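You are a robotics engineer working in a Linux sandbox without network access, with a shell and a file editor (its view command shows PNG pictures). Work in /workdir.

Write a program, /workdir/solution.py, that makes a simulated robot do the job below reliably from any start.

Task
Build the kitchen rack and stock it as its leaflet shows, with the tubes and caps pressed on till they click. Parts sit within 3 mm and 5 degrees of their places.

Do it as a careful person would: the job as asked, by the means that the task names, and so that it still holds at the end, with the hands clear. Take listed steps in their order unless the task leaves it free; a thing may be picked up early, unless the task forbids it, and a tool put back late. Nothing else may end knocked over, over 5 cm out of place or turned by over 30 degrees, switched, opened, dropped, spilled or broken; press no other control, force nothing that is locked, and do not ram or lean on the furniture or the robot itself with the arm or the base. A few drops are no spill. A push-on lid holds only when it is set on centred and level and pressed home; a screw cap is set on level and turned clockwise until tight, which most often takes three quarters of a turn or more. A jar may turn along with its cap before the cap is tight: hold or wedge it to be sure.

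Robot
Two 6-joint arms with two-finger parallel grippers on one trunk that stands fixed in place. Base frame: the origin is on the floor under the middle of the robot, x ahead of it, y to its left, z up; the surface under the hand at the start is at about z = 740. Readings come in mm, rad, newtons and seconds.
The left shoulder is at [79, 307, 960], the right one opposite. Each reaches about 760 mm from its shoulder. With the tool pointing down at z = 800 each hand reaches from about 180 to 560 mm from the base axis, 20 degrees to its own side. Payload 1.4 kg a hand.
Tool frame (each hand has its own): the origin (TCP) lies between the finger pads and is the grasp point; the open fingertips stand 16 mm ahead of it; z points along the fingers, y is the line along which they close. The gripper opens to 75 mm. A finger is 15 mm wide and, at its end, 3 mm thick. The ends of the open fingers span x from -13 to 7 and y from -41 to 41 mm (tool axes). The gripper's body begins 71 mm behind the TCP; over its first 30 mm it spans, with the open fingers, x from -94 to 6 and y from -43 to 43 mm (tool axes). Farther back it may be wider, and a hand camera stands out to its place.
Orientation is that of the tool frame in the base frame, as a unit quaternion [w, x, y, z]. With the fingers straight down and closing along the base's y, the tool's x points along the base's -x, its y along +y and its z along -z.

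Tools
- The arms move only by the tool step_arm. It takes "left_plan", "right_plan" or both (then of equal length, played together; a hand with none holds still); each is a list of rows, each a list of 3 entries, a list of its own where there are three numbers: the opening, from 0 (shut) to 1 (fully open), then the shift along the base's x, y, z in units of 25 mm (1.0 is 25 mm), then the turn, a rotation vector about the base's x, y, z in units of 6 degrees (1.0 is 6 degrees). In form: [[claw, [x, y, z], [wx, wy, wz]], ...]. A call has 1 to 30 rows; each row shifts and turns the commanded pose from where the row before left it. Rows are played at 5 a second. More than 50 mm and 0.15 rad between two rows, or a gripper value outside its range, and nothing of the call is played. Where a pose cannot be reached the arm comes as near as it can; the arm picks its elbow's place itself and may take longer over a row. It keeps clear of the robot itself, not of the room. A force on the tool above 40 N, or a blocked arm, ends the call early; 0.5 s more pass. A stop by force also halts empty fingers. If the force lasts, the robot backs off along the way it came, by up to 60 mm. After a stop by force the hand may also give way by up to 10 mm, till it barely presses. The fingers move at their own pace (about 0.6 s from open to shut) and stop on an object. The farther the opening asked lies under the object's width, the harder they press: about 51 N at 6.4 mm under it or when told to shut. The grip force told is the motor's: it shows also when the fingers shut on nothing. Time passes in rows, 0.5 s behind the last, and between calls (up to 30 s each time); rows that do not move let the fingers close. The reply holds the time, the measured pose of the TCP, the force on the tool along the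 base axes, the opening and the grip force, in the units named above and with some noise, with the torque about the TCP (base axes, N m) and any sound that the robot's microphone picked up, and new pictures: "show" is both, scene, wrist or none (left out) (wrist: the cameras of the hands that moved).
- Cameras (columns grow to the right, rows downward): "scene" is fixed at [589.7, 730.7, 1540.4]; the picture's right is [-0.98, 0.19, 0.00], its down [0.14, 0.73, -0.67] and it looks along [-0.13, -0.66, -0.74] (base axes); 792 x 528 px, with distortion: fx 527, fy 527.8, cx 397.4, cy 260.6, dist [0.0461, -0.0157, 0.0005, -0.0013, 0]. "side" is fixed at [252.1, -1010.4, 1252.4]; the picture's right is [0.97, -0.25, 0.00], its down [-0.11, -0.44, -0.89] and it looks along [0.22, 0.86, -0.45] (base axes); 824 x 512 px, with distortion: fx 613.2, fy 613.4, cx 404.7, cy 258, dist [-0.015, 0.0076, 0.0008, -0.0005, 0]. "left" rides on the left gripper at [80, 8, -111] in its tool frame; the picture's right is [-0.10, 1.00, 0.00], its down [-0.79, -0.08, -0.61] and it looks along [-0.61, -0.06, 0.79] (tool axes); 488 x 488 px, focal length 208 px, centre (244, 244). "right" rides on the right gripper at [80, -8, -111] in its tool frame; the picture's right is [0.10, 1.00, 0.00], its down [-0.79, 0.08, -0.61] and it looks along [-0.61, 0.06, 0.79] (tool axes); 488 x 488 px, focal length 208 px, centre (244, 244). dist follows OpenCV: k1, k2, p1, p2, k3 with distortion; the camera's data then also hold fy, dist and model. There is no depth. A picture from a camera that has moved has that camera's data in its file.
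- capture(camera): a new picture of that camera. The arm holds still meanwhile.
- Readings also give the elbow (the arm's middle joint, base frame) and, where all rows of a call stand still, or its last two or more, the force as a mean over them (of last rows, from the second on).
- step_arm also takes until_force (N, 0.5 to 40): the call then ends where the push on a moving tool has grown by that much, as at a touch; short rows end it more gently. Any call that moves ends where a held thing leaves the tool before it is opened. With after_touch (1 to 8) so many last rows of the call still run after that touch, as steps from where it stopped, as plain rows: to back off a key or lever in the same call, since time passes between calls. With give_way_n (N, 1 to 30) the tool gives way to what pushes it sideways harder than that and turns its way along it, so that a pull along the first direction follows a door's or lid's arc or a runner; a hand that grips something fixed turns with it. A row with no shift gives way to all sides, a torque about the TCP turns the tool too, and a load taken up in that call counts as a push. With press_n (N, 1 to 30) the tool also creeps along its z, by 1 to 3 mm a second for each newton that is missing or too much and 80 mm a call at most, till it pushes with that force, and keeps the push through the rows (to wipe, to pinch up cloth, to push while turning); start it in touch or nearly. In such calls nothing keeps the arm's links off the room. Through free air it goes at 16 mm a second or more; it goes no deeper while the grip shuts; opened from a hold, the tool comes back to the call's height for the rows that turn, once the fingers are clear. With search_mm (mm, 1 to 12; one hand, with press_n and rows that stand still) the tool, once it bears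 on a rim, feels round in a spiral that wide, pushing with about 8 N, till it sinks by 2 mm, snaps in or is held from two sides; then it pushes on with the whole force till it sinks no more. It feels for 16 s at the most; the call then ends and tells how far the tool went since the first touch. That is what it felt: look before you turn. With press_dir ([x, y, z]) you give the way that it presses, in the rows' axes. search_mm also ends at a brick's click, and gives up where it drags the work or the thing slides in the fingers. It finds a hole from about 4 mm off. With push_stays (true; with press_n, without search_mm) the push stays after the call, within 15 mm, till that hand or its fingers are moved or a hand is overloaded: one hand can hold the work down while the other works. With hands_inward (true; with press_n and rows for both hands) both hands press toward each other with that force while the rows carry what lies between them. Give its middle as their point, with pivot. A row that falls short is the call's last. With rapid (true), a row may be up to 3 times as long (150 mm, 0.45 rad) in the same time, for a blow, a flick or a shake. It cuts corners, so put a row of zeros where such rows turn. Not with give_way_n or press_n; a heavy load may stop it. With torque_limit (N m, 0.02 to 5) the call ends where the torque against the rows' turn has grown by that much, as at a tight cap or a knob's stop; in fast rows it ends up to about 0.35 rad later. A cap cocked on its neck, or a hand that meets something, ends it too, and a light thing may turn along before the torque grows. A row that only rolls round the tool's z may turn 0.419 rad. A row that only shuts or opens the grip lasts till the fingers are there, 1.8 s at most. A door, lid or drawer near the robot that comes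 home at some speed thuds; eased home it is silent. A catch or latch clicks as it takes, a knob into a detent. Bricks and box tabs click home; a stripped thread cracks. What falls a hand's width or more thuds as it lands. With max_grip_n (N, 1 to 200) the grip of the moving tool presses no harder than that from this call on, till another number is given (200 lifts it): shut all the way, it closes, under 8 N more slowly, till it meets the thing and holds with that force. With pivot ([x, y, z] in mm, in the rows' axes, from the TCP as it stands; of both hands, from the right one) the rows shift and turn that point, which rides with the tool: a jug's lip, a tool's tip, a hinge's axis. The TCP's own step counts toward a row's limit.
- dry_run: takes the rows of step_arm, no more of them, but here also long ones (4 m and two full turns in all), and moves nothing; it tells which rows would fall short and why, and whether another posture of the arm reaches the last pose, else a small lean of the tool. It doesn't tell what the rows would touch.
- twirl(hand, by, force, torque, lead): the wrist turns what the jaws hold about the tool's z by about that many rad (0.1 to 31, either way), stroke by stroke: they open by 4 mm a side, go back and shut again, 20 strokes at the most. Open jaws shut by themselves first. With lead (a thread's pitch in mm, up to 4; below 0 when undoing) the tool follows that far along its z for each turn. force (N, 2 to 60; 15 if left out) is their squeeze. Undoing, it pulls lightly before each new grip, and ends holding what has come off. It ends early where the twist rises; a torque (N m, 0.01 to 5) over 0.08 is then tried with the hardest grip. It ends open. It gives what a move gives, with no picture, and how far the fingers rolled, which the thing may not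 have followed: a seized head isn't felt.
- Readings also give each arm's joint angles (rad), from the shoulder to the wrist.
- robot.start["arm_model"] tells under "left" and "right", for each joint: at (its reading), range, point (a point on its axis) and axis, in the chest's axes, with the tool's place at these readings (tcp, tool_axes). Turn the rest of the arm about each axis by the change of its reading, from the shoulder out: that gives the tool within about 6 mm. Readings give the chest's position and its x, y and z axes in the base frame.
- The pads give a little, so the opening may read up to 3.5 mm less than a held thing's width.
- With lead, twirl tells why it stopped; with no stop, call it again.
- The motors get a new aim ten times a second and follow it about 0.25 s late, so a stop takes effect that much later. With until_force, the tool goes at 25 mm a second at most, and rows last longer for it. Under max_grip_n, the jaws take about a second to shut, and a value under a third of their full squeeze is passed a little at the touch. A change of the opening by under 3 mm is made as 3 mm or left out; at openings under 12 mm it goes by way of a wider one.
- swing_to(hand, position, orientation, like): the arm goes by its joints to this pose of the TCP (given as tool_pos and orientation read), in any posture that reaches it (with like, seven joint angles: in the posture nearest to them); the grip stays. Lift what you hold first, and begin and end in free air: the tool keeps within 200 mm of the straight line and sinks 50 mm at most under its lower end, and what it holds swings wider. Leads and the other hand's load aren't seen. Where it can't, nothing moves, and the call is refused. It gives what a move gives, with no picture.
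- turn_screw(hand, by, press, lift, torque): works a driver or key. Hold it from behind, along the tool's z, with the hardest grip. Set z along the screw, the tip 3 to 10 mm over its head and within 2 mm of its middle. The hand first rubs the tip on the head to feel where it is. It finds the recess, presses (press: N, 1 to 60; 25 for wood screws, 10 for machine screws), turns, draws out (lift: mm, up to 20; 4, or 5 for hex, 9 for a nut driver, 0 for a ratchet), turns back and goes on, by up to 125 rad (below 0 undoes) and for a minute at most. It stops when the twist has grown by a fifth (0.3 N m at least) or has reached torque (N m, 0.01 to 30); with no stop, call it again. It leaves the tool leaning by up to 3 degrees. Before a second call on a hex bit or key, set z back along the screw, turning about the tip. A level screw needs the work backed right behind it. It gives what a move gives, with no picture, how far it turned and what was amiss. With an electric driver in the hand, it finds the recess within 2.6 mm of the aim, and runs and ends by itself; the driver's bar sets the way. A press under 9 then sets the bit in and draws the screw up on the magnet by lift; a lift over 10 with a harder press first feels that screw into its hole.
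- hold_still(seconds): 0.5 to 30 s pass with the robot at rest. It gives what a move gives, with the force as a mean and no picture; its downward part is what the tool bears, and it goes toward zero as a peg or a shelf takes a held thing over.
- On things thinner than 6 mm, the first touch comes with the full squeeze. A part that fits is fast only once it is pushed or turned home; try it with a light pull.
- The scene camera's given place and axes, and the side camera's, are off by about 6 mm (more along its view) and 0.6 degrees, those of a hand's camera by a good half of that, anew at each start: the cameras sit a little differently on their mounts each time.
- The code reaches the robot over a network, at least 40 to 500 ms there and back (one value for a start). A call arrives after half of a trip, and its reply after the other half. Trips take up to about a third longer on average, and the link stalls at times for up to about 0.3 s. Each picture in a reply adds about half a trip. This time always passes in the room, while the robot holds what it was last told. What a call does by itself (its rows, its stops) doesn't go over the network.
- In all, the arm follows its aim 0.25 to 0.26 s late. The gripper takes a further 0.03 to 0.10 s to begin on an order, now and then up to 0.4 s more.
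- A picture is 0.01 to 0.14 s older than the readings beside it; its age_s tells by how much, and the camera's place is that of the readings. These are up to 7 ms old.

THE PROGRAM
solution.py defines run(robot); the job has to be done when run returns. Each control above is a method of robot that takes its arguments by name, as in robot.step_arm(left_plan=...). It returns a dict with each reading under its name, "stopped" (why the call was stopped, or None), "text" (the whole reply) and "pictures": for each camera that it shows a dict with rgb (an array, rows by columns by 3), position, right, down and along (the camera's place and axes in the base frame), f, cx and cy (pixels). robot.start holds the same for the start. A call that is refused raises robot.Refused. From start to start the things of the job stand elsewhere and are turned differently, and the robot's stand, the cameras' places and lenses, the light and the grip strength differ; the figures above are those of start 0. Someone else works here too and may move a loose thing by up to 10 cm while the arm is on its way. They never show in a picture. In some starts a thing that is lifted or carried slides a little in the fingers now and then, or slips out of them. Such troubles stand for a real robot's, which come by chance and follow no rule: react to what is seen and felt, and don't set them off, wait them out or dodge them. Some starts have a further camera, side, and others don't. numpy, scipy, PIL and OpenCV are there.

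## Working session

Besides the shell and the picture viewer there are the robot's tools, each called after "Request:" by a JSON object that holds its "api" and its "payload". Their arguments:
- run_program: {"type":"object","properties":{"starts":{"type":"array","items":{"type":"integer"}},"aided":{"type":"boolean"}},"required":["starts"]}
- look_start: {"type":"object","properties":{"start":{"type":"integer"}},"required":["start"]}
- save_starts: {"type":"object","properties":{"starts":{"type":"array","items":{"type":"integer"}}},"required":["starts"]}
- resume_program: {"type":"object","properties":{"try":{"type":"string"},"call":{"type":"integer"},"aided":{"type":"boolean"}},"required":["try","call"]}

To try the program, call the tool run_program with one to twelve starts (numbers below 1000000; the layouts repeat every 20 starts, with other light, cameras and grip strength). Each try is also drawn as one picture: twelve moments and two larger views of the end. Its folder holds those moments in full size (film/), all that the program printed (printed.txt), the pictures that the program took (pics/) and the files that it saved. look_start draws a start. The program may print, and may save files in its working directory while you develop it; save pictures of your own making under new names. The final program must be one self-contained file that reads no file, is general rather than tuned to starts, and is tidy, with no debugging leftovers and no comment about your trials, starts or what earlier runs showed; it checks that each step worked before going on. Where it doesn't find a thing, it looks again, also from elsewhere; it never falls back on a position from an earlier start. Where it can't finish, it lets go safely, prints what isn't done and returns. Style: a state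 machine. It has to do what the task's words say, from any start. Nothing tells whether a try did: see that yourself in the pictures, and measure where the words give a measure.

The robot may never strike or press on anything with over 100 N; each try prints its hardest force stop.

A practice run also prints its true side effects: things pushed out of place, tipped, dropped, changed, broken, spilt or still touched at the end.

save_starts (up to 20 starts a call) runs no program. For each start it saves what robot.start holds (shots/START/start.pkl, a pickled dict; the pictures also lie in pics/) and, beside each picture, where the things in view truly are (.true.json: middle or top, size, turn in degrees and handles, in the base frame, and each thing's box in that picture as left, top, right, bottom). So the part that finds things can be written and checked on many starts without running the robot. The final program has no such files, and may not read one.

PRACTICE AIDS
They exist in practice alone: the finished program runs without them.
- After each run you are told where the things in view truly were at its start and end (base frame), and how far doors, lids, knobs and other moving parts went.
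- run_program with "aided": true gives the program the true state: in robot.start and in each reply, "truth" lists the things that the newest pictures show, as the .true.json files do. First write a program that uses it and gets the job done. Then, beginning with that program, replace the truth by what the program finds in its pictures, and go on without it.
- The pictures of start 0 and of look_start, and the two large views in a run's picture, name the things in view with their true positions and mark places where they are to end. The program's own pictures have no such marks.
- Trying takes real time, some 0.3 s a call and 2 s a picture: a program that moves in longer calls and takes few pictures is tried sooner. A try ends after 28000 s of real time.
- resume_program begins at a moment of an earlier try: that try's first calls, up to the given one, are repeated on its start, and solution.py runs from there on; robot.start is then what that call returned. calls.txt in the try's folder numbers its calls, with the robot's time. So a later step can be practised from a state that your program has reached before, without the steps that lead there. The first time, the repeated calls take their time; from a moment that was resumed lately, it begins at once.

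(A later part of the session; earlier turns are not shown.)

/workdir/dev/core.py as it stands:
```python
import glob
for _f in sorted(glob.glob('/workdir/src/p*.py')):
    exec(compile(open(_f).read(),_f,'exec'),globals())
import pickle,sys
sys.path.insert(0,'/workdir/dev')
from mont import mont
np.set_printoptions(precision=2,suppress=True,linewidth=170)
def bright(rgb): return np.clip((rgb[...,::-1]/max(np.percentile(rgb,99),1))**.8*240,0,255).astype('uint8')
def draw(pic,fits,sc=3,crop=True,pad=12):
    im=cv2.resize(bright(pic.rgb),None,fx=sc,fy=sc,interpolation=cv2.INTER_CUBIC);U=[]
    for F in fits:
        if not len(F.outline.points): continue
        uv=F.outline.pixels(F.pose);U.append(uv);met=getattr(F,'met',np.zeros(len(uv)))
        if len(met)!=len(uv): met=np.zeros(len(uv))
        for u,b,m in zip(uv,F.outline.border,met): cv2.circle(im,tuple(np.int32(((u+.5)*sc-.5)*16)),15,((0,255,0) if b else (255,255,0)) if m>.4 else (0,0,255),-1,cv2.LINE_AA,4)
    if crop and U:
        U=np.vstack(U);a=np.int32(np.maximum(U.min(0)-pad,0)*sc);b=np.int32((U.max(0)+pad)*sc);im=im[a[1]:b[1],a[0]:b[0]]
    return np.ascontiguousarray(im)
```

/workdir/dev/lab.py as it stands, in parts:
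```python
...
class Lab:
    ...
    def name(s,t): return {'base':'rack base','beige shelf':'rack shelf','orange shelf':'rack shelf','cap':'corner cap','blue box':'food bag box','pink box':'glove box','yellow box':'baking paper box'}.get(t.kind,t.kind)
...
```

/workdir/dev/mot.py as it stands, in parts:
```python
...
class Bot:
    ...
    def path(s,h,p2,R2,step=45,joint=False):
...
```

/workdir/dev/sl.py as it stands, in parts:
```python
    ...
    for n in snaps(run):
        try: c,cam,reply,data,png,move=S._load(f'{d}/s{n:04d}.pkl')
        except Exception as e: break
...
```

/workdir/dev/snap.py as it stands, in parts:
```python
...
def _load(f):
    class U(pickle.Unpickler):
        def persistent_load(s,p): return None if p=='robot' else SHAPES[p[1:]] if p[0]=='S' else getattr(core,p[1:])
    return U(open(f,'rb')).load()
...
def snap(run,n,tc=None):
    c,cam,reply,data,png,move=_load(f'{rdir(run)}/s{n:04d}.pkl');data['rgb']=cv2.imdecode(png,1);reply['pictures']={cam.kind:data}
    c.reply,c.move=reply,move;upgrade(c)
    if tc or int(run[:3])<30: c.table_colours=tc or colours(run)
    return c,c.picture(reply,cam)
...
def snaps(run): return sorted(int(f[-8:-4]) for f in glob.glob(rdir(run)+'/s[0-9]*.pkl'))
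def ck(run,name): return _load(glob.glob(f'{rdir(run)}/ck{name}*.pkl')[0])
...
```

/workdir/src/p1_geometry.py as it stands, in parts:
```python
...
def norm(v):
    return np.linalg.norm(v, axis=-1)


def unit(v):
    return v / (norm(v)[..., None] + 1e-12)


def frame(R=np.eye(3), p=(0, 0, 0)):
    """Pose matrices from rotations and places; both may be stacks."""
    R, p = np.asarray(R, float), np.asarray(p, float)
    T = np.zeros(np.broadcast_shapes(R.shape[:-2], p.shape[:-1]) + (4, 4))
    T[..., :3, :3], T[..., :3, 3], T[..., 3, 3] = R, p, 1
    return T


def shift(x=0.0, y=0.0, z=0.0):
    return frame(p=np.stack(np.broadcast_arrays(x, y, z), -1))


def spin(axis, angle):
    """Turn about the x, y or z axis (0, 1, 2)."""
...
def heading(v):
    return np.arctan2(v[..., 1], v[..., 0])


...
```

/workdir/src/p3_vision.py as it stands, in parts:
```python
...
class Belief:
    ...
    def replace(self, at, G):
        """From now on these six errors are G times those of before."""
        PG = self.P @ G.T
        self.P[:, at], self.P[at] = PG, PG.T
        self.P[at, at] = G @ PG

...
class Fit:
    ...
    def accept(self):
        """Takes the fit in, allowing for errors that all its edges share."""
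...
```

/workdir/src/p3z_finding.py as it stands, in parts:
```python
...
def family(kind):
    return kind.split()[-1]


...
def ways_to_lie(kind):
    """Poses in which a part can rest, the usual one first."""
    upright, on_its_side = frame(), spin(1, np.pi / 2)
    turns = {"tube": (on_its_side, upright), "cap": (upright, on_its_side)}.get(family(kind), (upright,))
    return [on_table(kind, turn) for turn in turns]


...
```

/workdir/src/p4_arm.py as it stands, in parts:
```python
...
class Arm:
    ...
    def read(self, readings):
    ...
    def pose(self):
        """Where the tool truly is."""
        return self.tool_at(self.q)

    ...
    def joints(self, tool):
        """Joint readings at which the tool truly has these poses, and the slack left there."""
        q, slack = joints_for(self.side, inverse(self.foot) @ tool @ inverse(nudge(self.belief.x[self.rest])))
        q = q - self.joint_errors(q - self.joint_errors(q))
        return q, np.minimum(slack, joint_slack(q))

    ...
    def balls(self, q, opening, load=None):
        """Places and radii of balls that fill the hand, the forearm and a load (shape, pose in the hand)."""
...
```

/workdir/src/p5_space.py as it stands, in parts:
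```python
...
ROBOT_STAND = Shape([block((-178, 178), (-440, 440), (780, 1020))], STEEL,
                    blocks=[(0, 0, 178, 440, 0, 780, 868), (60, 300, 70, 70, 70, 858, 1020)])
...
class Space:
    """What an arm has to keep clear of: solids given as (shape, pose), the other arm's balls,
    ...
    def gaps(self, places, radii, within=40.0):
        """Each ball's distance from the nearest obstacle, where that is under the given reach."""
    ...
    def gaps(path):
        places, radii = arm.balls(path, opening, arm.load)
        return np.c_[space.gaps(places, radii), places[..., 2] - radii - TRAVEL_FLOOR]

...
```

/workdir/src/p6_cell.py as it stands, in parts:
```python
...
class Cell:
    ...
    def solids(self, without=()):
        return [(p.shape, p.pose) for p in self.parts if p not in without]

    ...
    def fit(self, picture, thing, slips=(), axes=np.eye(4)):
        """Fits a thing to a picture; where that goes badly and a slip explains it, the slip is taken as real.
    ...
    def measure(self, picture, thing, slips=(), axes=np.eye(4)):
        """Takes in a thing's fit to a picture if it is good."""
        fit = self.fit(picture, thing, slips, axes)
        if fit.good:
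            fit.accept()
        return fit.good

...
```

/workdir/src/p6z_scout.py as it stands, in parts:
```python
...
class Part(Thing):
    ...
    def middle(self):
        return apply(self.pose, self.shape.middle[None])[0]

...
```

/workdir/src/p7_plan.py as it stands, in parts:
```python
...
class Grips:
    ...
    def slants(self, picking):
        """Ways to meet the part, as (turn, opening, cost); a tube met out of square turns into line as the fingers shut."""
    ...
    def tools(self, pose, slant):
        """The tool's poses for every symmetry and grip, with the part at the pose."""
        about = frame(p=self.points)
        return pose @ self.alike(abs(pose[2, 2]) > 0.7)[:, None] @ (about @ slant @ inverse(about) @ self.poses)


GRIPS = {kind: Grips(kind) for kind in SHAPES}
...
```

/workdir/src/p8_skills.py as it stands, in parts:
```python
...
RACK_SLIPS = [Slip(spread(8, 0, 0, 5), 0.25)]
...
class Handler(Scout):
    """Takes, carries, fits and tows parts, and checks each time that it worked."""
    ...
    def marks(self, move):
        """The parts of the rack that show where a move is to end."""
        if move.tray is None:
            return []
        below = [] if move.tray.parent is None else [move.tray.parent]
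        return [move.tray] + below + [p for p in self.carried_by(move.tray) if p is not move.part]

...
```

```bash
cd /workdir/dev; export OMP_NUM_THREADS=1; sed -n '/^FINGER_BALLS/,/^def /p;/^def hand_balls/,/^$/p;/^def hand_shape/,/^$/p' ../src/p2_shapes.py; sed -n '/^def joints_for/,/^def bearing/p;/^JOINT_LOW/,+3p' ../src/p1_geometry.py; python3 - <<'E'
from snap import *
job,state,n=ck('036_81','0466_choose');c=job.cell;pl=job.plan
t=c.parts[-1];a=heading(t.pose[:3,2])
flat=shift(*t.middle[:2])@spin(2,a)@ways_to_lie('short tube')[0]
G=GRIPS['short tube'];arm=c.arms[1]
rack=Space(c.solids([t]));stand=Space([(ROBOT_STAND,frame())])
for slant,op,ex in G.slants(True):
    T=G.tools(flat,slant);q,sl=arm.joints(T)
    for s in range(2):
        for g in range(len(G.costs)):
            if sl[s,g]>0:
                pl_,r=arm.balls(q[s,g],op);a_=rack.gaps(pl_,r);b_=stand.gaps(pl_,r)
                if min(a_.min(),b_.min())>-4: print(op,s,g,'z',T[s,g,:3,2].round(2),'slack %.0f rack %.1f (%d r%.0f) stand %.1f (%d r%.0f)'%(sl[s,g],a_.min(),a_.argmin(),r[a_.argmin()],b_.min(),b_.argmin(),r[b_.argmin()]))
E
```

```text
def hand_shape(opening):
    """The gripper at an opening, in tool axes."""
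    hulls, outlines = list(HAND_BODY), []
    for s in (1, -1):
        levels = [np.array([(x, s * (opening / 2 + y), z) for x in (back, front) for y in (0.3, thick)])
                  for z, back, front, thick in FINGER]
        hulls += [Hull(np.vstack(pair)) for pair in zip(levels, levels[1:])]
        outlines += [line(a[3], b[3], n) for a, b, n in zip(levels, levels[1:], (7, 4, 8, 8))]
        outlines += [line(a[0], b[0], n) for a, b, n in zip(levels, levels[1:], (7, 4, 8))]
        outlines += [line(levels[0][2], levels[0][k], 2) for k in (0, 3)]
    return Shape(hulls, STEEL, outlines)

FINGER_BALLS = finger_balls()
PALM_BALLS = np.array(lattice(np.linspace(-82, -6, 4), (-31, 0, 31), [-76], 13) + lattice([-44], [0], (-108, -138, -168), 31)
                      + lattice((0, 20, 40, 60), [0], [-121], 9))
CAMERA_BALL = np.array([88.0, 8, -121, 16])
FOREARM_BALLS = np.array(lattice(np.linspace(0, FOREARM[0], 6), [0], [FOREARM[1]], 42))
WRIST_BALLS = np.array([[40.0, 0, -30, 28], [62, 0, -WRIST_DROP, 38]])


def hand_balls(side, opening):
def hand_balls(side, opening):
    """Balls that fill the hand, in tool axes: the fingers' come first."""
    finger = FINGER_BALLS + (0, opening / 2, 0, 0)
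    return np.vstack([finger, finger * (1, -1, 1, 1), PALM_BALLS, CAMERA_BALL * (1, side, 1, 1)])

JOINT_LOW = np.array([-2.583, -1.536, 0.035, -1.536, 0.035, -2.059])
JOINT_HIGH = np.array([1.12, 2.059, 3.054, 1.536, 3.107, 2.059])
JOINT_STIFFNESS = np.array([300, 320, 300, 15, 15, 15]) * 1000.0
UPPER_ARM, FOREARM, WRIST_DROP = 264.0, (245.0, 60.0), 74.0
def joints_for(side, tool):
    """Joint angles for tool poses, and the slack (mm) left to full stretch or to a joint's end."""
    wrist = tool @ inverse(WRIST_TO_TOOL)
    w = wrist[..., :3, 3] - (60, 300 * side, 960)
    swing = heading(w)
    M = spin(2, -swing) @ wrist
    pitch = np.arctan2(M[..., 0, 2], M[..., 2, 2])
    lean = np.arcsin(np.clip(-M[..., 1, 2], -1, 1))
    roll = np.arctan2(M[..., 1, 0], M[..., 1, 1])
    r = np.hypot(w[..., 0], w[..., 1]) - 20 + WRIST_DROP * np.sin(pitch)
    z = w[..., 2] + WRIST_DROP * np.cos(pitch)
    a, b, span = UPPER_ARM, np.hypot(*FOREARM), np.hypot(r, z)
    d = np.clip(span, 30, a + b - 1e-6)
    rise = np.arctan2(z, r)
    upper = np.pi / 2 - rise - np.arccos((a * a + d * d - b * b) / (2 * a * d))
    fore = np.arctan2(FOREARM[1], FOREARM[0]) - rise + np.arccos((b * b + d * d - a * a) / (2 * b * d))
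    q = np.stack([-side * swing, upper, fore - upper + np.pi / 2, pitch - fore + np.pi / 2,
                  side * lean + np.pi / 2, side * roll], -1)
    return q, np.minimum(a + b - span, joint_slack(q))


def bearing_down(side, q, point, force):
40.0 0 19 z [-0.21  0.79 -0.57] slack 78 rack -1.3 (52 r13) stand 17.0 (24 r13)
31.0 0 19 z [-0.21  0.79 -0.57] slack 78 rack -0.2 (52 r13) stand 21.3 (24 r13)
55 0 19 z [ 0.    0.82 -0.57] slack 64 rack 4.6 (28 r2) stand 5.0 (27 r13)
55 1 2 z [-0.23  0.41 -0.88] slack 53 rack -3.8 (10 r3) stand 28.2 (55 r13)
55 1 5 z [-0.19  0.33 -0.93] slack 46 rack -3.8 (10 r3) stand 25.1 (55 r13)
55 1 8 z [-0.13  0.22 -0.97] slack 37 rack -3.1 (20 r7) stand 21.2 (55 r13)
55 1 21 z [-0.45  0.79 -0.42] slack 78 rack -3.2 (4 r2) stand 40.0 (0 r2)
```

```bash
cd /workdir/dev; export OMP_NUM_THREADS=1; for d in ../runs/02[5-9]_start* ../runs/03*_start*; do [ -f $d/log.txt ] && echo -n "$(basename $d | sed s/start//):$(grep -c 'slipped out$' $d/log.txt) "; done; echo; grep -h 'slipped out$' ../runs/0[23]*/log.txt | sort | uniq -c; cat sim0.py; (timeout 560 python3 sim2.py 100 $(seq 0 19) > /tmp/sa.txt 2>&1 & timeout 560 python3 sim2.py 200 $(seq 0 19) > /tmp/sb.txt 2>&1; wait); cat /tmp/s[ab].txt | wc -l;  grep -h FAILED /tmp/s[ab].txt | sed 's/.*\(\*[^*]*\)$/\1/' | cut -c1-150
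```

```text
025_0:0 026_21:0 026_23:0 026_28:0 026_31:0 027_21:0 027_28:0 027_31:0 027_32:0 027_33:0 027_34:0 028_21:0 029_20:0 029_26:0 029_28:0 029_31:0 029_32:0 029_33:0 029_34:0 029_38:0 030_40:0 030_41:0 030_42:0 030_44:0 030_45:2 030_46:0 030_47:0 030_48:0 030_52:0 030_54:0 031_49:0 031_53:0 031_57:0 031_58:0 031_59:0 031_60:0 031_62:0 031_65:0 032_61:0 032_63:0 032_64:0 032_67:0 032_68:2 032_69:0 032_70:0 032_71:0 032_72:0 032_74:0 032_75:0 032_76:0 035_83:0 035_85:0 035_86:0 035_96:1 036_116:0 036_80:2 036_81:1 036_82:0 036_84:0 036_87:0 036_89:0 036_90:0 036_92:0 036_93:0 036_97:0 036_98:0 
      1 bring: the base slipped out
      1 bring: the blue box slipped out
      1 bring: the orange shelf slipped out
      1 bring: the short tube slipped out
      1 recover: the base slipped out
      1 recover: the short tube slipped out
      2 take: the base slipped out
from lab import *
def world(s):
    class R: start=pickle.load(open(f'/workdir/shots/{s}/start.pkl','rb'))
    c=Scout(R);T=truth(s)
    def add(k,P): p=Part(c.belief,k,P,np.ones(6),3);p.sightings=3;c.parts.append(p)
    for t in T:
        if kind_of(t): add(kind_of(t),pose_of(t))
    b=part(c,'base')[0].place;rng=np.random.default_rng(s)
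    for k in ('short tube','cap'):
        while 1:
            P=shift(rng.uniform(270,560),b[1]+rng.uniform(-420,0 if k!='cap' else 200))@spin(2,rng.uniform(0,3.14))@ways_to_lie(k)[0]
            if clearance(c.space(),SHAPES[k],P)>20: add(k,P);break
    G=TABLE_GRID;c.bare=1.*((G[...,1]<b[1]+560)&(G[...,1]>-650)&(G[...,0]<b[0]+420)&~((G[...,0]>max(b[0]+200,part(c,'yellow box')[0].place[0]+45))&(abs(G[...,1]-b[1])<215)));c.map_table()
    for a in c.arms: a.q=a.joints(a.berth)[0]
    return c
def plot(c,site=None,s=''):
    im=np.full((215,350,3),255,'uint8');px=lambda p:np.int32(np.c_[175-p[:,1]/4,(950-p[:,0])/4])
    for t in c.parts:
        H=cv2.convexHull(px(apply(t.pose,t.shape.corners)));cv2.fillConvexPoly(im,H,{'base':(60,160,60),'beige shelf':(170,200,210),'orange shelf':(40,130,240),'cap':(0,120,0),'blue box':(220,120,40),'pink box':(200,120,240),'yellow box':(0,210,230)}.get(t.kind,(90,90,90)))
    cv2.putText(im,str(s),(5,20),0,.6,(0,0,0));cv2.rectangle(im,(0,0),(349,214),(0,0,0));return im
if __name__=='__main__':
  for s in map(int,sys.argv[1:]):
    c=world(s);P=Planner(c);t=time.time();P.choose_site();out=[f'{s}: site {P.site[:2,3]} {heading(P.site[:3,0])/DEG:.0f}']
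    def do(m,tag):
        if m is None or not np.isfinite(m.cost): out.append(tag+' FAIL');return False
        if m.tray is None: m.part.local=m.goal
        else: m.part.local=shift(*m.place);m.part.parent=m.tray
        out.append(f'{tag}{m.arm.name[0].upper()}{m.cost:.0f}');return True
    nm=lambda p:p.kind[:2]
    for p in P.in_the_way(SHAPES['base'],P.site[None],18): do(P.put_aside(p),'>'+nm(p))
    do(P.set_base(),'base')
    for p in sorted(P.awkward(),key=lambda p:p.shape.radius):
        m=P.put_aside(p)
        if m is None and 'box' in p.kind:
            w=P.tow(p)
            if w is None: out.append('TOW FAIL');continue
            for o in P.in_the_way(p.shape,w.swept,14):
                if o is not p: do(P.put_aside(o,[(p.shape,x) for x in w.swept[::3]]),'>>'+nm(o))
            H=p.pose@w.hook;out.append(f'tow{w.arm.name[0].upper()} t{np.degrees(np.arccos(-H[2,2])):.0f} sl{w.arm.joints(H)[1]:.0f} o{w.hook[0,3]:.0f} l{norm(w.way):.0f}');p.local=w.swept[-1]
            if p not in P.awkward(): continue
            m=P.put_aside(p)
        do(m,f'+{nm(p)}({P.checked[p][1]:.0f})')
    cv2.imwrite(f'/tmp/sim{s:02d}.png',plot(c,s=s));out.append('|')
    while P.next_step():
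        if not do(P.mount(),''): out.append(P.next_step()[0]);break
    print(*out,f'{time.time()-t:.0f}s',flush=True)
40
*sh[251. 63.751.]t89 .NONE:short tube NONE:short tube NONE:short tube FAILED 25s
*ca[243.116.752.]t0 NONE:cap NONE:cap NONE:cap FAILED 50s
```

```bash
cd /workdir/dev; export OMP_NUM_THREADS=1; cat trace.py; python3 - <<'E'
from snap import *
c,p=snap('036_87',snaps('036_87')[-1])
for t in c.reply['truth'][:4]: print(t)
E
grep -n "pink" ../runs/036_start87/log.txt | head
```

```text
# ================= DEV TRACE
import sys,os,pickle,time,traceback,io
np.set_printoptions(precision=1,suppress=True,linewidth=220)
_NAME={'base':'rack base','beige shelf':'rack shelf','orange shelf':'rack shelf','cap':'corner cap','blue box':'food bag box','pink box':'glove box','yellow box':'baking paper box'}
class _Spy:
    def __init__(s,r): s.r=r;s.start=s.last=r.start;s.Refused=r.Refused;s.n=0;s.npic=0
    def __getattr__(s,k):
        f=getattr(s.r,k)
        def g(**kw):
            s.n+=1;r=f(**kw)
            if k=='dry_run':
                if 'fall short' in r['text']: print(f'   ?? #{s.n} dry',r['text'][:200])
                return r
            s.last=r
            x=' / '.join(l for l in r['text'].split('\n') if not l.startswith(('left_','right_','chest','t:','left joints','right joints','truth','heard','stops so far')) and l.strip())[:300]
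            if x: print(f'   ?? #{s.n}',x)
            if r.get('stopped') or r.get('heard'): print(f'   !! #{s.n} t{r["t"]}',r.get('stopped') or '',r.get('heard') or '')
            return r
        return g
def _truth(c,t):
    mid=apply(t.pose,t.shape.middle[None])[0]
    T=[x for x in c.robot.last.get('truth',[]) if x['name']==_NAME.get(t.kind,t.kind)]
    x=min(T,key=lambda x:norm(np.array(x['centre'])-mid),default=None)
    if x is None or norm(x['centre']-mid)>120: return ''
    return f"T{(x['centre']-mid).round().astype(int)}"+(f"y{(x['yaw']-heading(t.pose[:3,0])/DEG+90)%180-90:.0f}" if t.shape.radius>60 else '')+f"t{x['tilt']}/{np.degrees(np.arccos(np.clip(t.pose[2,2],-1,1))):.0f}"
_S=dict(fits=[],pic=None,c=None)
def _flush():
    pic,F,c=_S['pic'],_S['fits'],_S['c']
    if pic is None: return
    rgb=pic.rgb;im=cv2.resize(np.clip((rgb[...,::-1]/max(np.percentile(rgb,99),1))**.8*240,0,255).astype('uint8'),None,fx=2,fy=2,interpolation=cv2.INTER_CUBIC)
    for f in F:
        if not len(f.outline.points): continue
        uv=f.outline.pixels(f.pose);met=getattr(f,'met',np.zeros(len(uv)))
        if len(met)!=len(uv): met=np.zeros(len(uv))
        for u,b,m in zip(uv,f.outline.border,met): cv2.circle(im,tuple(np.int32(np.clip((u+.5)*2-.5,-99,2000)*16)),15,((0,255,0) if b else (255,255,0)) if m>.4 else (0,0,255),-1,cv2.LINE_AA,4)
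    cv2.imwrite(f'v{pic.n:04d}.jpg',im,[cv2.IMWRITE_JPEG_QUALITY,85])
    txt=[f"{f.kind[:8]}{'' if f.acc else ' NO'} q{f.quality:.2f} n{f.count:.0f} s{f.surprise:.1f}{getattr(f,'v','')} {f.step[:3]}{np.degrees(f.step[3:])} {f.tr}" for f in F if f.count and f.kind!='probe']
    if _S.get('state') in('look_around','find_parts'): txt=[t.split(' [')[0] for t in txt if ' NO' in t]
    print(f'  look #{pic.n} {pic.camera.kind[0]}',' | '.join(txt));_S['pic']=None;_S['fits']=[]
def _patch():
    fi,fa,pi,pl=Fit.__init__,Fit.accept,Cell.picture,Cell.play
    def init(s,picture,thing,*a,**k):
        fi(s,picture,thing,*a,**k);s.acc=False;s.kind=thing.kind;s.tr=_truth(_S['c'],thing) if _S['c'] and thing.kind in SHAPES else ''
        if picture is _S['pic'] and thing.kind!='probe': _S['fits'].append(s)
    def acc(s):
        fa(s);s.acc=True;s.tr=_truth(_S['c'],s.thing) if _S['c'] and s.thing.kind in SHAPES else ''
    def pic(s,reply,camera):
        _flush()
        with open(f's{s.robot.n:04d}.pkl','wb') as o: _P(o).dump((s,camera,{k:v for k,v in reply.items() if k!='pictures'},{k:v for k,v in reply['pictures'][camera.kind].items() if k!='rgb'},cv2.imencode('.png',reply['pictures'][camera.kind]['rgb'])[1],getattr(_S.get('job'),'move',None)))
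        p=pi(s,reply,camera);p.n=s.robot.n;_S.update(pic=p,c=s);return p
    def play(s,arm,commands=(),*a,**k):
        _flush();r=pl(s,arm,commands,*a,**k)
        if _S.get('state') in('fit','tow') or 'claw' in k:
            m=_S['job'].move;miss=''
            if arm.held is not None and hasattr(m,'turn'):
                G=s.over(m,0)@m.part.local;miss=f'miss {(m.part.pose-G)[:3,3]} {np.degrees(twist_of(m.part.pose@inverse(G))[3:])}'
            print(f"    #{s.robot.n} t{r['t']} {miss} lead {(arm.command-arm.reading)[:3,3]} F{arm.force} w{arm.opening} g{r[arm.name+'_grasp_force']}")
        return r
    Fit.__init__,Fit.accept,Cell.picture,Cell.play=init,acc,pic,play
    ju=Colours.judge
    def judge(s,pose):
        v=ju(s,pose)
        if _S['fits'] and _S['fits'][-1].outline.shape is s.shape and not hasattr(_S['fits'][-1],'v'): _S['fits'][-1].v=f' f{v.filled:.2f} v{v.in_view:.2f}'
        return v
    Colours.judge=judge
    st=Job.step
    def step(s,state):
        _flush();_S.update(state=state.__name__,job=s,c=s.cell);R=s.robot
        if state.__name__ in('choose','take','bring','fit','tow','find_parts','recover','finish','release','check'): _save(s,state.__name__,f'ck{R.n:04d}_{state.__name__}.pkl')
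        m=s.move;d=''
        if state.__name__=='take':
            P=m.part.pose@m.hold;Q=m.goal@m.turn@GRIPS[m.part.kind].poses[m.grip]
            d=f"{m.part.kind} {m.arm.name} cost {m.cost:.1f} from {m.part.place} to {m.goal[:3,3]} {m.tray.kind if m.tray else 'table'} grip {m.grip} at {GRIPS[m.part.kind].points[m.grip]} open {m.opening}/{m.release} z {P[:3,2].round(2).tolist()} -> z {Q[:3,2].round(2).tolist()} x {Q[:3,0].round(2).tolist()} slack {m.arm.joints(P)[1]:.0f} {m.arm.joints(Q)[1]:.0f}"
        if state.__name__=='tow': d=f"{m.part.kind} {m.arm.name} {m.part.place} way {m.way} z {(m.part.pose@m.hook)[:3,2].round(2).tolist()}"
        print(f"== #{R.n} t{R.last['t']} {state.__name__} {d}")
        r=st(s,state);_flush();return r
    Job.step=step
def _deaf():
    if not _DEAF: return
    po,cl,isf=Handler.press_on,Handler.clicked,Handler.is_fast;n=collections.Counter();full=PRESS_FORCES
    def press_on(s,move):
        global PRESS_FORCES
        n[move.part.kind]+=1;k=n[move.part.kind];s.deaf=k in(1,4);PRESS_FORCES=(5,) if k==2 else full
        r=po(s,move);print('  DEAFTEST',move.part.kind,k,'heard',cl(s),'says',r);return r
    Handler.press_on=press_on;Handler.clicked=lambda s:cl(s) and not s.deaf
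_DEAF=False
class _P(pickle.Pickler):
    def persistent_id(s,o):
        if isinstance(o,_Spy): return 'robot'
        if isinstance(o,Shape):
            for k,v in SHAPES.items():
                if v is o: return 'S'+k
        if isinstance(o,type) and globals().get(o.__name__) is o and o.__module__==Job.__module__: return 'C'+o.__name__
def _save(job,state,f):
    with open(f,'wb') as o: _P(o).dump((job,state,job.cell.robot.n))
def _load(f,robot):
    class U(pickle.Unpickler):
        def persistent_load(s,p): return robot if p=='robot' else SHAPES[p[1:]] if p[0]=='S' else globals()[p[1:]]
    return U(open(f,'rb')).load()
def run(robot):
    out=sys.stdout;sys.stdout=open('log.txt','w',buffering=1);R=_Spy(robot);_patch();_deaf();t0=time.process_time()
    try:
        if robot.start['t']>1:
            job,state,R.n=_load(open('/workdir/dev/resume.txt').read().strip(),R)
            for a in job.cell.arms: a.read(robot.start)
            state=getattr(job,state)
            while state is not None: state=job.step(state)
        else: Job(R).run()
    except BaseException: traceback.print_exc(file=sys.stdout)
    _flush();print('END t',R.last['t'],'calls',R.n,'cpu',round(time.process_time()-t0))
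    L=open('log.txt').read().split('\n');print('\n'.join([l[:150] for l in L if l and l[0] not in ' ='][-8:]),file=out)
{'name': 'rack base', 'centre': [367.0, 87.0, 757.0], 'size': [230.0, 150.0, 35.0], 'yaw': 1.0, 'tilt': 0, 'foot_top_z': [740.0, 775.0]}
{'name': 'rack shelf', 'centre': [367.0, 88.0, 856.0], 'size': [230.0, 150.0, 44.0], 'yaw': 1.0, 'tilt': 0, 'foot_top_z': [834.0, 878.0]}
{'name': 'rack shelf', 'centre': [368.0, 88.0, 934.0], 'size': [230.0, 150.0, 44.0], 'yaw': -179.0, 'tilt': 0, 'foot_top_z': [912.0, 956.0]}
{'name': 'food bag box', 'centre': [368.0, 88.0, 772.0], 'size': [180.0, 56.0, 50.0], 'yaw': -179.0, 'tilt': 0, 'foot_top_z': [747.0, 797.0]}
7:  look #10 l base NO q0.91 n136 s1.3 | blue box NO q0.97 n61 s3.5 | beige sh NO q0.85 n114 s0.5 | cap NO q0.93 n12 s0.4 | long tub NO q0.89 n47 s1.0 | long tub NO q0.87 n47 s2.2 | yellow b NO q0.80 n36 s0.8 | long tub NO q0.95 n43 s1.4 | pink box NO q0.88 n37 s0.5 | short tu NO q0.82 n30 s1.2 | long tub NO q0.87 n45 s1.3 f0.89 v1.00
8:  look #13 r base NO q0.87 n89 s1.0 | blue box NO q0.87 n44 s0.8 | long tub NO q0.78 n41 s3.0 | long tub NO q0.85 n47 s1.4 | pink box NO q0.92 n65 s0.8 | short tu NO q0.86 n32 s1.5 | cap NO q0.91 n14 s1.0 | cap NO q0.93 n16 s0.9 | short tu NO q0.93 n41 s0.6 | short tu NO q0.92 n42 s0.3 | short tu NO q0.86 n51 s0.9
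9:  look #15 r base NO q0.89 n148 s1.4 | yellow b NO q0.81 n67 s1.1 | pink box NO q0.94 n87 s1.6 | short tu NO q0.92 n51 s1.8 | long tub NO q0.88 n25 s2.6 | cap NO q0.84 n26 s0.8
10:  look #17 r pink box NO q0.89 n39 s0.6 | orange s NO q0.85 n161 s1.1 | short tu NO q0.55 n41 s2.0 | short tu NO q0.51 n41 s2.7 | short tu NO q0.55 n41 s2.0 | short tu NO q0.52 n41 s2.4 | short tu NO q0.54 n42 s1.1 f0.80 v0.98
11:  look #19 r pink box NO q0.93 n81 s1.3 | short tu NO q0.61 n45 s1.0 | cap NO q0.92 n21 s1.1 | short tu NO q0.82 n21 s1.3 | cap NO q0.93 n16 s1.2 | orange s NO q0.83 n91 s1.4
49:  look #72 l base q0.89 n84 s1.0 f0.91 v0.61 [-0.9  0.2  0.7][ 0.2  0.2 -0.2] T[-2 -6 -2]y-0t0/0 | yellow b NO q0.86 n7 s1.4 f0.00 v0.00 [-1.6 -1.7  0.8][-0.1 -0.  -0.2] T[-2 -8  0]y-0t0/0 | pink box q0.89 n26 s2.0 f0.57 v0.15 [-1.   1.   0.4][ 0.   0.1 -0.7] T[-4 -4  0]y-0t0/0 | cap q0.94 n13 s0.4 f0.81 v0.80 [ 0.2 -0.2 -0.3][ 0.  -0.1 -0. ] 
50:  look #74 l base q0.89 n76 s1.0 f0.88 v0.39 [ 0.9 -0.5  0.5][0.  0.  0.1] T[-2 -7 -2]y-1t0/0 | pink box q0.95 n13 s0.9 f0.61 v0.08 [-0.3 -0.5  0.3][ 0.   0.  -0.1] T[-4 -4  0]y-0t0/0 | cap q0.96 n8 s0.2 f0.78 v0.25 [ 0.   0.1 -0.1][ 0. -0. -0.] 
303:  look #432 l pink box q0.89 n47 s1.3 f0.60 v0.25 [0.3 1.  0.6][-0.   0.2 -0.1] T[-7 -3  0]y-0t0/0 | cap q0.71 n11 s1.0 f0.35 v0.47 [-0.1 -0.5 -0.6][-0.1 -0.   0.1]  | cap q0.87 n28 s1.0 f0.69 v1.00 [-0.2 -0.1 -0.5][ 0.1 -0.1 -0. ] T[-5 -2  0]t0/0 | short tu q0.67 n64 s0.4 f0.76 v1.00 [ 0.2  0.2 -0.2][ 0.7 -0.  -0. ] T[-80 -64   0]t90/90 | short tu q0.62 n47 s2.1 f0.76 v0.93 [-0.6 -0.7  1.1][0.7 0.  0.1] T[-6 -1  0]t90/90
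304:  look #434 l pink box q0.82 n18 s0.6 f0.54 v0.10 [ 0.4 -0.1  0.4][-0.1  0.  -0. ] T[-7 -3  0]y-0t0/0 | cap q0.87 n29 s1.0 f0.61 v1.00 [-0.1 -0.5 -0.3][-0. -0.  0.] T[-5 -2  0]t0/0 | short tu q0.65 n69 s1.1 f0.70 v1.00 [-0.4  0.3 -0.1][-0.2 -0.1  0. ] T[-80 -64   0]t90/90 | short tu q0.69 n63 s2.7 f0.73 v0.98 [-1.  -0.   1.4][0.1 0.1 0.2] T[-6 -1  0]t90/90
354:== #507 t858.6 take pink box right cost -2.5 from [ 527.4 -161.9  739.9] to [373.   90.5 851.2] beige shelf grip 12 at [ 0.  0. 22.] open 75.0/75.0 z [-0.0, 0.42, -0.91] -> z [0.42, 0.01, -0.91] x [-0.91, -0.01, -0.42] slack 64 33
```

```bash
cd /workdir/dev; export OMP_NUM_THREADS=1; cat > bx.py <<'E'
from snap import *
import re,os
NAME={'blue box':'food bag box','pink box':'glove box','yellow box':'baking paper box'}
rows=[]
for d in sorted(sum((glob.glob(f'/workdir/runs/{r}_start*') for r in sys.argv[1:]),[])):
    run=d.split('/')[-1].replace('start','')
    if not os.path.exists(d+'/log.txt') or not snaps(run): continue
    L=open(d+'/log.txt').read().split('\n');S=[l for l in L if l.startswith('== ')];N=snaps(run)
    for i,l in enumerate(S):
        m=re.match(r'== #(\d+) \S+ take (\w+ box) (\w+) .* (base|beige shelf|orange shelf) grip (\d+)',l)
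        if not m: continue
        st=[s.split()[3] for s in S[i:i+5]]
        if st[1:4]!=['bring','fit','release']: continue
        end=int(S[i+4].split()[1][1:]);rel=int(S[i+3].split()[1][1:]);n=[k for k in N if k<=end][-1]
        c,p=snap(run,n);mv=c.move;box=mv.part;T=c.reply['truth']
        tb=[t for t in T if t['name']==NAME[box.kind]];tt=sorted([t for t in T if t['name'] in('rack base','rack shelf')],key=lambda t:norm(t['centre']-mv.tray.middle))
        if not tb or not tt: continue
        e=(np.array(tb[0]['centre'])-tt[0]['centre'])*(1,1,0);tool=mv.arm.pose;y=unit(tool[:3,1]*(1,1,0));x=np.cross(y,Z);x*=np.sign(x@tool[:3,0])
        b0=(box.place-mv.tray.place)*(1,1,0)
        c.measure(p,mv.tray,RACK_SLIPS)
        for t in Handler.marks(c,mv)[1:]: c.measure(p,t)
        f=c.fit(p,box);f.accept() if f.good else 0
        b=(box.place-mv.tray.place)*(1,1,0)
        lean=np.degrees(np.arccos(-tool[2,2]))
        rows.append((e@x,e@y*mv.arm.side,b@x,b@y*mv.arm.side))
        print(f"{run:8}#{n:4} {box.kind[:4]} {mv.arm.name[0]} g{m[5]:2} lean{lean:3.0f} true x{e@x:5.1f} y{e@y*mv.arm.side:5.1f} seen x{b@x:5.1f} y{b@y*mv.arm.side:5.1f} q{f.quality:.2f} n{f.count:3.0f} dyaw {(tb[0]['yaw']-tt[0]['yaw']+90)%180-90:.0f}",st[4][:3],'<<<'*int(norm(e)>2.1),flush=True)
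R=np.array(rows);print(len(R),'mean',R.mean(0),'sd',R.std(0),'resid sd',(R[:,:2]-R[:,2:]).std(0))
E
python3 bx.py 031 032 035 036 2>&1 | cut -c1-120
```

```text
031_49  # 307 blue l g12 lean 25 true x  0.0 y  1.0 seen x  0.9 y  0.0 q0.97 n 66 dyaw 0 cho 
031_49  # 499 pink r g15 lean 35 true x  0.0 y -0.0 seen x  0.7 y  0.4 q0.73 n 65 dyaw -1 cho 
031_49  # 718 yell l g21 lean 54 true x -1.0 y  1.0 seen x -0.4 y  0.7 q0.76 n 59 dyaw 0 cho 
031_53  # 331 blue l g18 lean 46 true x  1.0 y  1.0 seen x -0.4 y  1.0 q0.91 n 64 dyaw 0 cho 
031_53  # 554 pink r g9  lean 12 true x -0.0 y  1.0 seen x  0.5 y  0.7 q0.78 n 79 dyaw 0 cho 
031_53  # 756 yell l g18 lean 46 true x -1.0 y  1.0 seen x -1.1 y  1.5 q0.73 n 67 dyaw -1 cho 
031_57  # 263 blue l g12 lean 25 true x -1.0 y  0.0 seen x -0.6 y -0.6 q0.94 n 66 dyaw 0 cho 
031_57  # 471 pink r g12 lean 25 true x -0.0 y -1.0 seen x  1.3 y -1.5 q0.86 n 86 dyaw 0 cho 
031_57  # 674 yell l g21 lean 55 true x -0.0 y -1.0 seen x  0.6 y -0.7 q0.74 n 59 dyaw -1 cho 
031_58  # 534 pink r g9  lean 12 true x -1.8 y  1.3 seen x -0.4 y  1.3 q0.82 n 82 dyaw 0 cho <<<
031_58  # 739 yell l g18 lean 46 true x  1.0 y  0.2 seen x  1.2 y -0.0 q0.73 n 66 dyaw 0 cho 
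031_59  # 376 blue l g12 lean 26 true x  0.0 y  1.0 seen x  0.1 y  1.0 q0.93 n 62 dyaw 0 cho 
031_59  # 586 pink r g9  lean 13 true x -1.0 y -0.0 seen x  0.4 y -0.2 q0.76 n 79 dyaw 0 cho 
031_59  # 812 yell l g18 lean 46 true x -0.0 y -1.0 seen x  0.7 y -1.2 q0.78 n 59 dyaw -1 cho 
031_60  # 314 blue l g12 lean 25 true x  0.0 y  0.0 seen x -0.1 y  0.1 q0.96 n 78 dyaw 0 cho 
031_60  # 508 pink r g15 lean 36 true x  1.0 y -1.0 seen x  1.2 y -0.9 q0.78 n 67 dyaw 0 cho 
031_60  # 708 yell r g21 lean 54 true x -2.9 y  2.1 seen x -2.1 y  1.2 q0.53 n 63 dyaw 0 rec <<<
031_60  # 764 yell r g15 lean 37 true x -2.0 y  1.1 seen x -1.5 y  0.1 q0.64 n 63 dyaw -1 cho <<<
031_62  # 316 blue l g12 lean 25 true x -1.0 y -0.0 seen x -0.7 y  0.1 q0.95 n 70 dyaw 0 cho 
031_62  # 526 pink r g9  lean 12 true x -2.0 y  0.0 seen x -0.9 y -0.1 q0.83 n 79 dyaw 0 cho 
031_62  # 747 yell l g21 lean 53 true x -1.0 y -1.0 seen x  0.7 y -0.3 q0.77 n 60 dyaw 0 cho 
031_65  # 388 blue l g15 lean 35 true x -1.0 y  0.0 seen x -0.5 y  0.1 q0.96 n 67 dyaw 0 cho 
031_65  # 578 pink r g12 lean 24 true x  1.0 y  0.0 seen x  1.4 y  0.1 q0.79 n 86 dyaw 1 cho 
031_65  # 869 yell l g18 lean 46 true x -1.0 y  0.0 seen x  0.2 y -0.4 q0.80 n 65 dyaw 0 cho 
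032_61  # 306 blue l g12 lean 26 true x  0.0 y  0.0 seen x  0.1 y  0.4 q0.95 n 74 dyaw 0 cho 
032_61  # 516 pink r g12 lean 26 true x -0.0 y -1.0 seen x  0.3 y -1.3 q0.83 n 86 dyaw 0 cho 
032_61  # 761 yell l g21 lean 54 true x  0.0 y  0.0 seen x  0.8 y  0.1 q0.78 n 62 dyaw 0 cho 
032_63  # 403 blue l g12 lean 26 true x  0.0 y  0.0 seen x  0.9 y  0.0 q0.96 n 72 dyaw 0 cho 
032_63  # 623 pink r g9  lean 13 true x  5.0 y  0.1 seen x  5.2 y -0.5 q0.80 n 78 dyaw 0 rec <<<
032_63  # 677 pink r g12 lean 25 true x  1.0 y -1.0 seen x  1.1 y -0.9 q0.76 n 78 dyaw 0 cho 
032_64  # 519 pink r g9  lean 12 true x  0.0 y -0.0 seen x -1.4 y  0.1 q0.76 n 79 dyaw -1 cho 
032_64  # 719 yell r g18 lean 46 true x  0.0 y -2.0 seen x  1.1 y -1.2 q0.86 n 56 dyaw 0 cho 
032_67  # 271 blue l g12 lean 25 true x -1.0 y -1.0 seen x -0.6 y -1.2 q0.95 n 88 dyaw 0 cho 
032_67  # 482 pink r g12 lean 25 true x  0.0 y -0.0 seen x  0.9 y -0.1 q0.84 n 86 dyaw 0 cho 
032_67  # 723 yell l g18 lean 47 true x  1.0 y  1.0 seen x  1.0 y  0.6 q0.79 n 61 dyaw 0 cho 
032_68  # 608 pink r g9  lean 12 true x -1.0 y -0.0 seen x -1.6 y -0.2 q0.77 n 79 dyaw 0 cho 
032_68  # 796 yell r g12 lean 26 true x -0.0 y -1.0 seen x -0.1 y -1.5 q0.87 n 62 dyaw 1 cho 
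032_69  # 333 blue l g12 lean 25 true x -1.0 y  0.0 seen x -0.6 y  0.3 q0.94 n 80 dyaw 0 cho 
032_69  # 523 pink r g15 lean 36 true x  0.0 y -0.0 seen x -0.3 y -0.4 q0.83 n 63 dyaw 1 cho 
032_69  # 742 yell l g12 lean 26 true x  0.0 y  1.0 seen x  0.5 y  0.8 q0.74 n 86 dyaw 1 cho 
032_70  # 794 pink r g9  lean 12 true x -1.7 y  1.5 seen x -3.4 y  0.9 q0.74 n 80 dyaw 0 rec <<<
032_70  # 849 pink r g12 lean 25 true x -1.0 y  0.3 seen x -0.3 y -0.0 q0.77 n 84 dyaw 0 cho 
032_70  #1114 yell l g18 lean 46 true x  0.2 y -1.0 seen x  1.1 y -1.1 q0.80 n 59 dyaw 0 cho 
032_71  # 378 blue l g18 lean 46 true x  0.0 y  1.0 seen x -0.3 y  0.7 q0.93 n 64 dyaw 0 cho 
032_71  # 583 pink r g9  lean  7 true x  1.0 y  0.0 seen x  1.1 y  0.0 q0.88 n 69 dyaw 0 cho 
032_71  # 776 yell l g21 lean 53 true x  0.0 y  0.0 seen x  0.3 y -0.4 q0.67 n 61 dyaw -1 cho 
032_72  # 643 pink r g9  lean 11 true x -0.2 y  1.0 seen x  0.5 y  1.0 q0.78 n 79 dyaw 0 cho 
032_74  # 571 pink r g12 lean 25 true x  1.0 y  0.2 seen x  1.3 y  0.1 q0.80 n 80 dyaw 0 cho 
032_74  # 785 yell r g12 lean 26 true x -0.8 y -1.2 seen x -0.0 y -0.6 q0.70 n 70 dyaw 1 cho 
032_75  # 389 blue l g15 lean 35 true x  0.0 y  0.0 seen x  0.5 y  0.2 q0.92 n 67 dyaw 0 cho 
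032_75  # 592 pink r g12 lean 26 true x -0.0 y  1.0 seen x -0.4 y  0.9 q0.82 n 70 dyaw 0 cho 
032_75  # 800 yell r g12 lean 25 true x -1.0 y  1.0 seen x -0.2 y  0.9 q0.68 n 80 dyaw 1 cho 
032_76  # 334 blue l g12 lean 25 true x -1.0 y  1.0 seen x -0.1 y  0.3 q0.93 n 72 dyaw 0 cho 
032_76  # 995 pink r g9  lean 11 true x  2.2 y  0.5 seen x  1.6 y -0.3 q0.74 n 79 dyaw 1 cho <<<
032_76  #1212 yell l g18 lean 45 true x  0.7 y  1.2 seen x  1.2 y  0.8 q0.70 n 63 dyaw 0 cho 
035_83  # 532 blue l g12 lean 24 true x -1.0 y  0.0 seen x -0.9 y  0.1 q0.95 n 82 dyaw -1 cho 
035_83  # 785 pink r g9  lean 12 true x  0.0 y -0.0 seen x  1.1 y -0.3 q0.74 n 80 dyaw 0 cho 
035_83  #1063 yell l g18 lean 45 true x -2.0 y  0.1 seen x  0.4 y  0.1 q0.73 n 65 dyaw -1 cho 
035_85  # 396 blue l g15 lean 36 true x -1.0 y  0.0 seen x -0.6 y  0.3 q0.96 n 65 dyaw 0 cho 
035_85  # 650 pink r g12 lean 25 true x  1.0 y  0.0 seen x  1.3 y  0.5 q0.74 n 78 dyaw 0 cho 
035_85  # 968 yell l g15 lean 36 true x -1.0 y  1.0 seen x  0.3 y  0.7 q0.80 n 62 dyaw 0 cho 
035_86  # 394 blue l g12 lean 25 true x  1.0 y  1.0 seen x  0.8 y  0.6 q0.93 n 84 dyaw 0 cho 
035_86  # 644 pink r g12 lean 25 true x  0.0 y -0.0 seen x  1.4 y -0.2 q0.73 n 78 dyaw 1 cho 
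035_86  # 890 yell r g15 lean 36 true x -1.0 y  0.0 seen x  0.9 y -0.6 q0.81 n 66 dyaw 0 cho 
035_96  # 413 blue l g12 lean 25 true x  1.0 y -0.0 seen x  0.9 y  0.1 q0.93 n 72 dyaw 0 cho 
036_116 # 528 blue l g12 lean 25 true x -2.1 y -1.9 seen x -2.6 y -1.1 q0.96 n 60 dyaw 0 rec <<<
036_116 # 574 blue r g12 lean 25 true x  1.0 y  1.0 seen x  0.8 y  0.5 q0.95 n 80 dyaw 0 cho 
036_116 # 805 pink r g9  lean 12 true x  4.0 y  1.2 seen x  1.5 y  1.5 q0.83 n 78 dyaw 1 rec <<<
036_116 # 854 pink r g12 lean 25 true x  0.0 y -1.0 seen x  0.7 y -1.2 q0.89 n 84 dyaw 1 cho 
036_116 #1040 yell l g12 lean 25 true x -0.0 y -1.0 seen x -0.2 y -1.0 q0.84 n 58 dyaw 0 cho 
036_80  # 331 blue l g12 lean 25 true x -1.0 y -0.0 seen x -1.1 y  0.4 q0.97 n 88 dyaw 0 cho 
036_80  # 533 pink r g15 lean 36 true x  1.0 y -1.0 seen x  0.1 y -1.4 q0.79 n 72 dyaw 0 cho 
036_80  # 785 yell r g22 lean 52 true x  1.0 y  1.0 seen x  0.0 y -0.0 q0.45 n 76 dyaw 0 cho 
036_82  # 586 pink r g9  lean 12 true x  1.0 y -0.0 seen x  1.6 y  0.2 q0.81 n 79 dyaw 0 cho 
036_82  # 830 yell l g21 lean 55 true x -1.0 y  0.0 seen x  0.2 y -0.1 q0.69 n 59 dyaw 0 cho 
036_84  # 526 pink r g9  lean 13 true x -1.0 y  0.0 seen x  0.4 y -0.1 q0.80 n 80 dyaw 0 cho 
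036_84  # 714 yell r g12 lean 25 true x -1.0 y -0.0 seen x -0.3 y -0.6 q0.79 n 82 dyaw 0 cho 
036_87  # 327 blue l g12 lean 26 true x -0.0 y  1.0 seen x -0.2 y  1.0 q0.94 n 64 dyaw 0 cho 
036_87  # 550 pink r g12 lean 25 true x -0.0 y -1.0 seen x  0.9 y -1.0 q0.95 n 56 dyaw 0 cho 
036_87  # 761 yell l g21 lean 55 true x  0.0 y  0.0 seen x  1.1 y -0.5 q0.80 n 56 dyaw -1 cho 
036_89  # 317 blue l g12 lean 25 true x -1.0 y  2.0 seen x -0.6 y  0.8 q0.96 n 72 dyaw 0 cho <<<
036_89  # 515 pink r g15 lean 35 true x  0.0 y -1.0 seen x  0.1 y -1.3 q0.81 n 67 dyaw 0 cho 
036_89  # 717 yell l g12 lean 26 true x -2.0 y  0.0 seen x -0.9 y -0.0 q0.80 n 68 dyaw 0 cho 
036_92  # 393 blue l g15 lean 34 true x -1.1 y -0.9 seen x -0.7 y  0.1 q0.96 n 59 dyaw 0 cho 
036_92  # 594 pink r g18 lean 46 true x  2.0 y  0.1 seen x  1.7 y -0.2 q0.85 n 81 dyaw 0 cho 
036_92  # 815 yell l g21 lean 53 true x  0.1 y  1.0 seen x  1.2 y  0.6 q0.78 n 60 dyaw -1 cho 
036_93  # 685 pink r g9  lean 10 true x -1.0 y -0.1 seen x  0.2 y  0.7 q0.78 n 78 dyaw 0 cho 
036_93  # 915 yell l g18 lean 46 true x -0.2 y -2.0 seen x  1.1 y -1.2 q0.78 n 62 dyaw -1 cho 
036_97  # 272 blue l g12 lean 25 true x -1.0 y  1.0 seen x -0.1 y  1.0 q0.96 n 61 dyaw 0 cho 
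036_97  # 510 pink r g12 lean 25 true x -1.0 y -1.0 seen x  0.4 y -0.6 q0.84 n 70 dyaw 1 cho 
036_97  # 696 yell l g21 lean 55 true x -0.0 y -1.0 seen x  0.7 y -0.5 q0.83 n 56 dyaw -1 cho 
036_98  # 478 pink r g9  lean 13 true x -0.7 y  2.1 seen x  0.5 y  1.3 q0.86 n 79 dyaw 0 cho <<<
036_98  # 674 yell l g15 lean 36 true x  0.0 y  0.0 seen x  0.6 y  0.5 q0.74 n 70 dyaw 0 cho 
93 mean [-0.17  0.1   0.26  0.  ] sd [1.16 0.88 1.07 0.74] resid sd [0.77 0.44]
```

```bash
cd /workdir/dev; export OMP_NUM_THREADS=1; cat > bt.py <<'E'
from snap import *
import re,os,snap as sn
NAME={'food bag box':747,'glove box':851,'baking paper box':929}
for d in sorted(sum((glob.glob(f'/workdir/runs/{r}_start*') for r in sys.argv[1:]),[])):
    run=d.split('/')[-1].replace('start','')
    if not os.path.exists(d+'/log.txt') or not snaps(run): continue
    H=collections.defaultdict(list)
    for n in snaps(run):
        if n<230: continue
        c,cam,reply,data,png,move=sn._load(f'{d}/s{n:04d}.pkl');T=reply.get('truth',[])
        for p in c.parts:
            if family(p.kind)=='box' and isinstance(p.parent,Thing):
                nm={'blue box':'food bag box','pink box':'glove box','yellow box':'baking paper box'}[p.kind]
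                tb=[t for t in T if t['name']==nm];tt=[t for t in T if t['name'] in('rack base','rack shelf') and norm(t['centre']-p.parent.middle)<30]
                if tb and tt:
                    e=(np.array(tb[0]['centre'])-tt[0]['centre'])[:2]@p.parent.pose[:2,:2];H[p.kind].append((n,e))
    for k,v in H.items():
        E=np.array([e for n,e in v])
        if norm(E[-1]-E[0])>1.5 or norm(E[-1])>2.1:
            out=[];last=None
            for n,e in v:
                if last is None or norm(e-last)>.6: out.append(f'#{n}({e[0]:.0f},{e[1]:.0f})');last=e
            print(run,k,*out[-14:],flush=True)
E
python3 bt.py 031 032 > /tmp/a.txt 2>&1 & python3 bt.py 035 036 > /tmp/b.txt 2>&1; wait; cat /tmp/a.txt /tmp/b.txt | cut -c1-220
```

```text
031_57 pink box #471(0,1) #505(-1,1) #585(-1,2)
031_60 yellow box #708(-3,2) #764(-2,1)
032_63 pink box #623(5,0) #677(1,-1) #872(0,-1)
032_70 pink box #794(-2,1) #849(-1,0) #877(-0,-1) #928(0,0) #1026(-1,0) #1052(-0,-1)
032_76 blue box #635(6,16) #646(5,18) #649(5,17) #660(6,17) #676(6,16) #679(6,17) #682(5,19) #698(6,17) #714(8,17) #720(21,16) #777(21,15) #908(22,14) #939(20,16) #1082(21,15)
032_76 pink box #995(-2,-0) #1029(-3,1) #1066(-3,-0)
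036_116 blue box #528(2,-2) #574(-1,-1) #674(0,-1) #881(-1,-0)
036_116 pink box #805(4,1) #854(0,-1)
036_80 blue box #331(-1,0) #402(-2,-1) #433(-2,0) #505(-2,-1)
036_87 pink box #550(-0,-1) #730(-0,-3)
036_89 blue box #317(-1,-2) #346(-1,-1) #453(-2,-2) #488(-1,-1) #690(-2,-1)
036_92 pink box #594(2,0) #785(2,-1)
```

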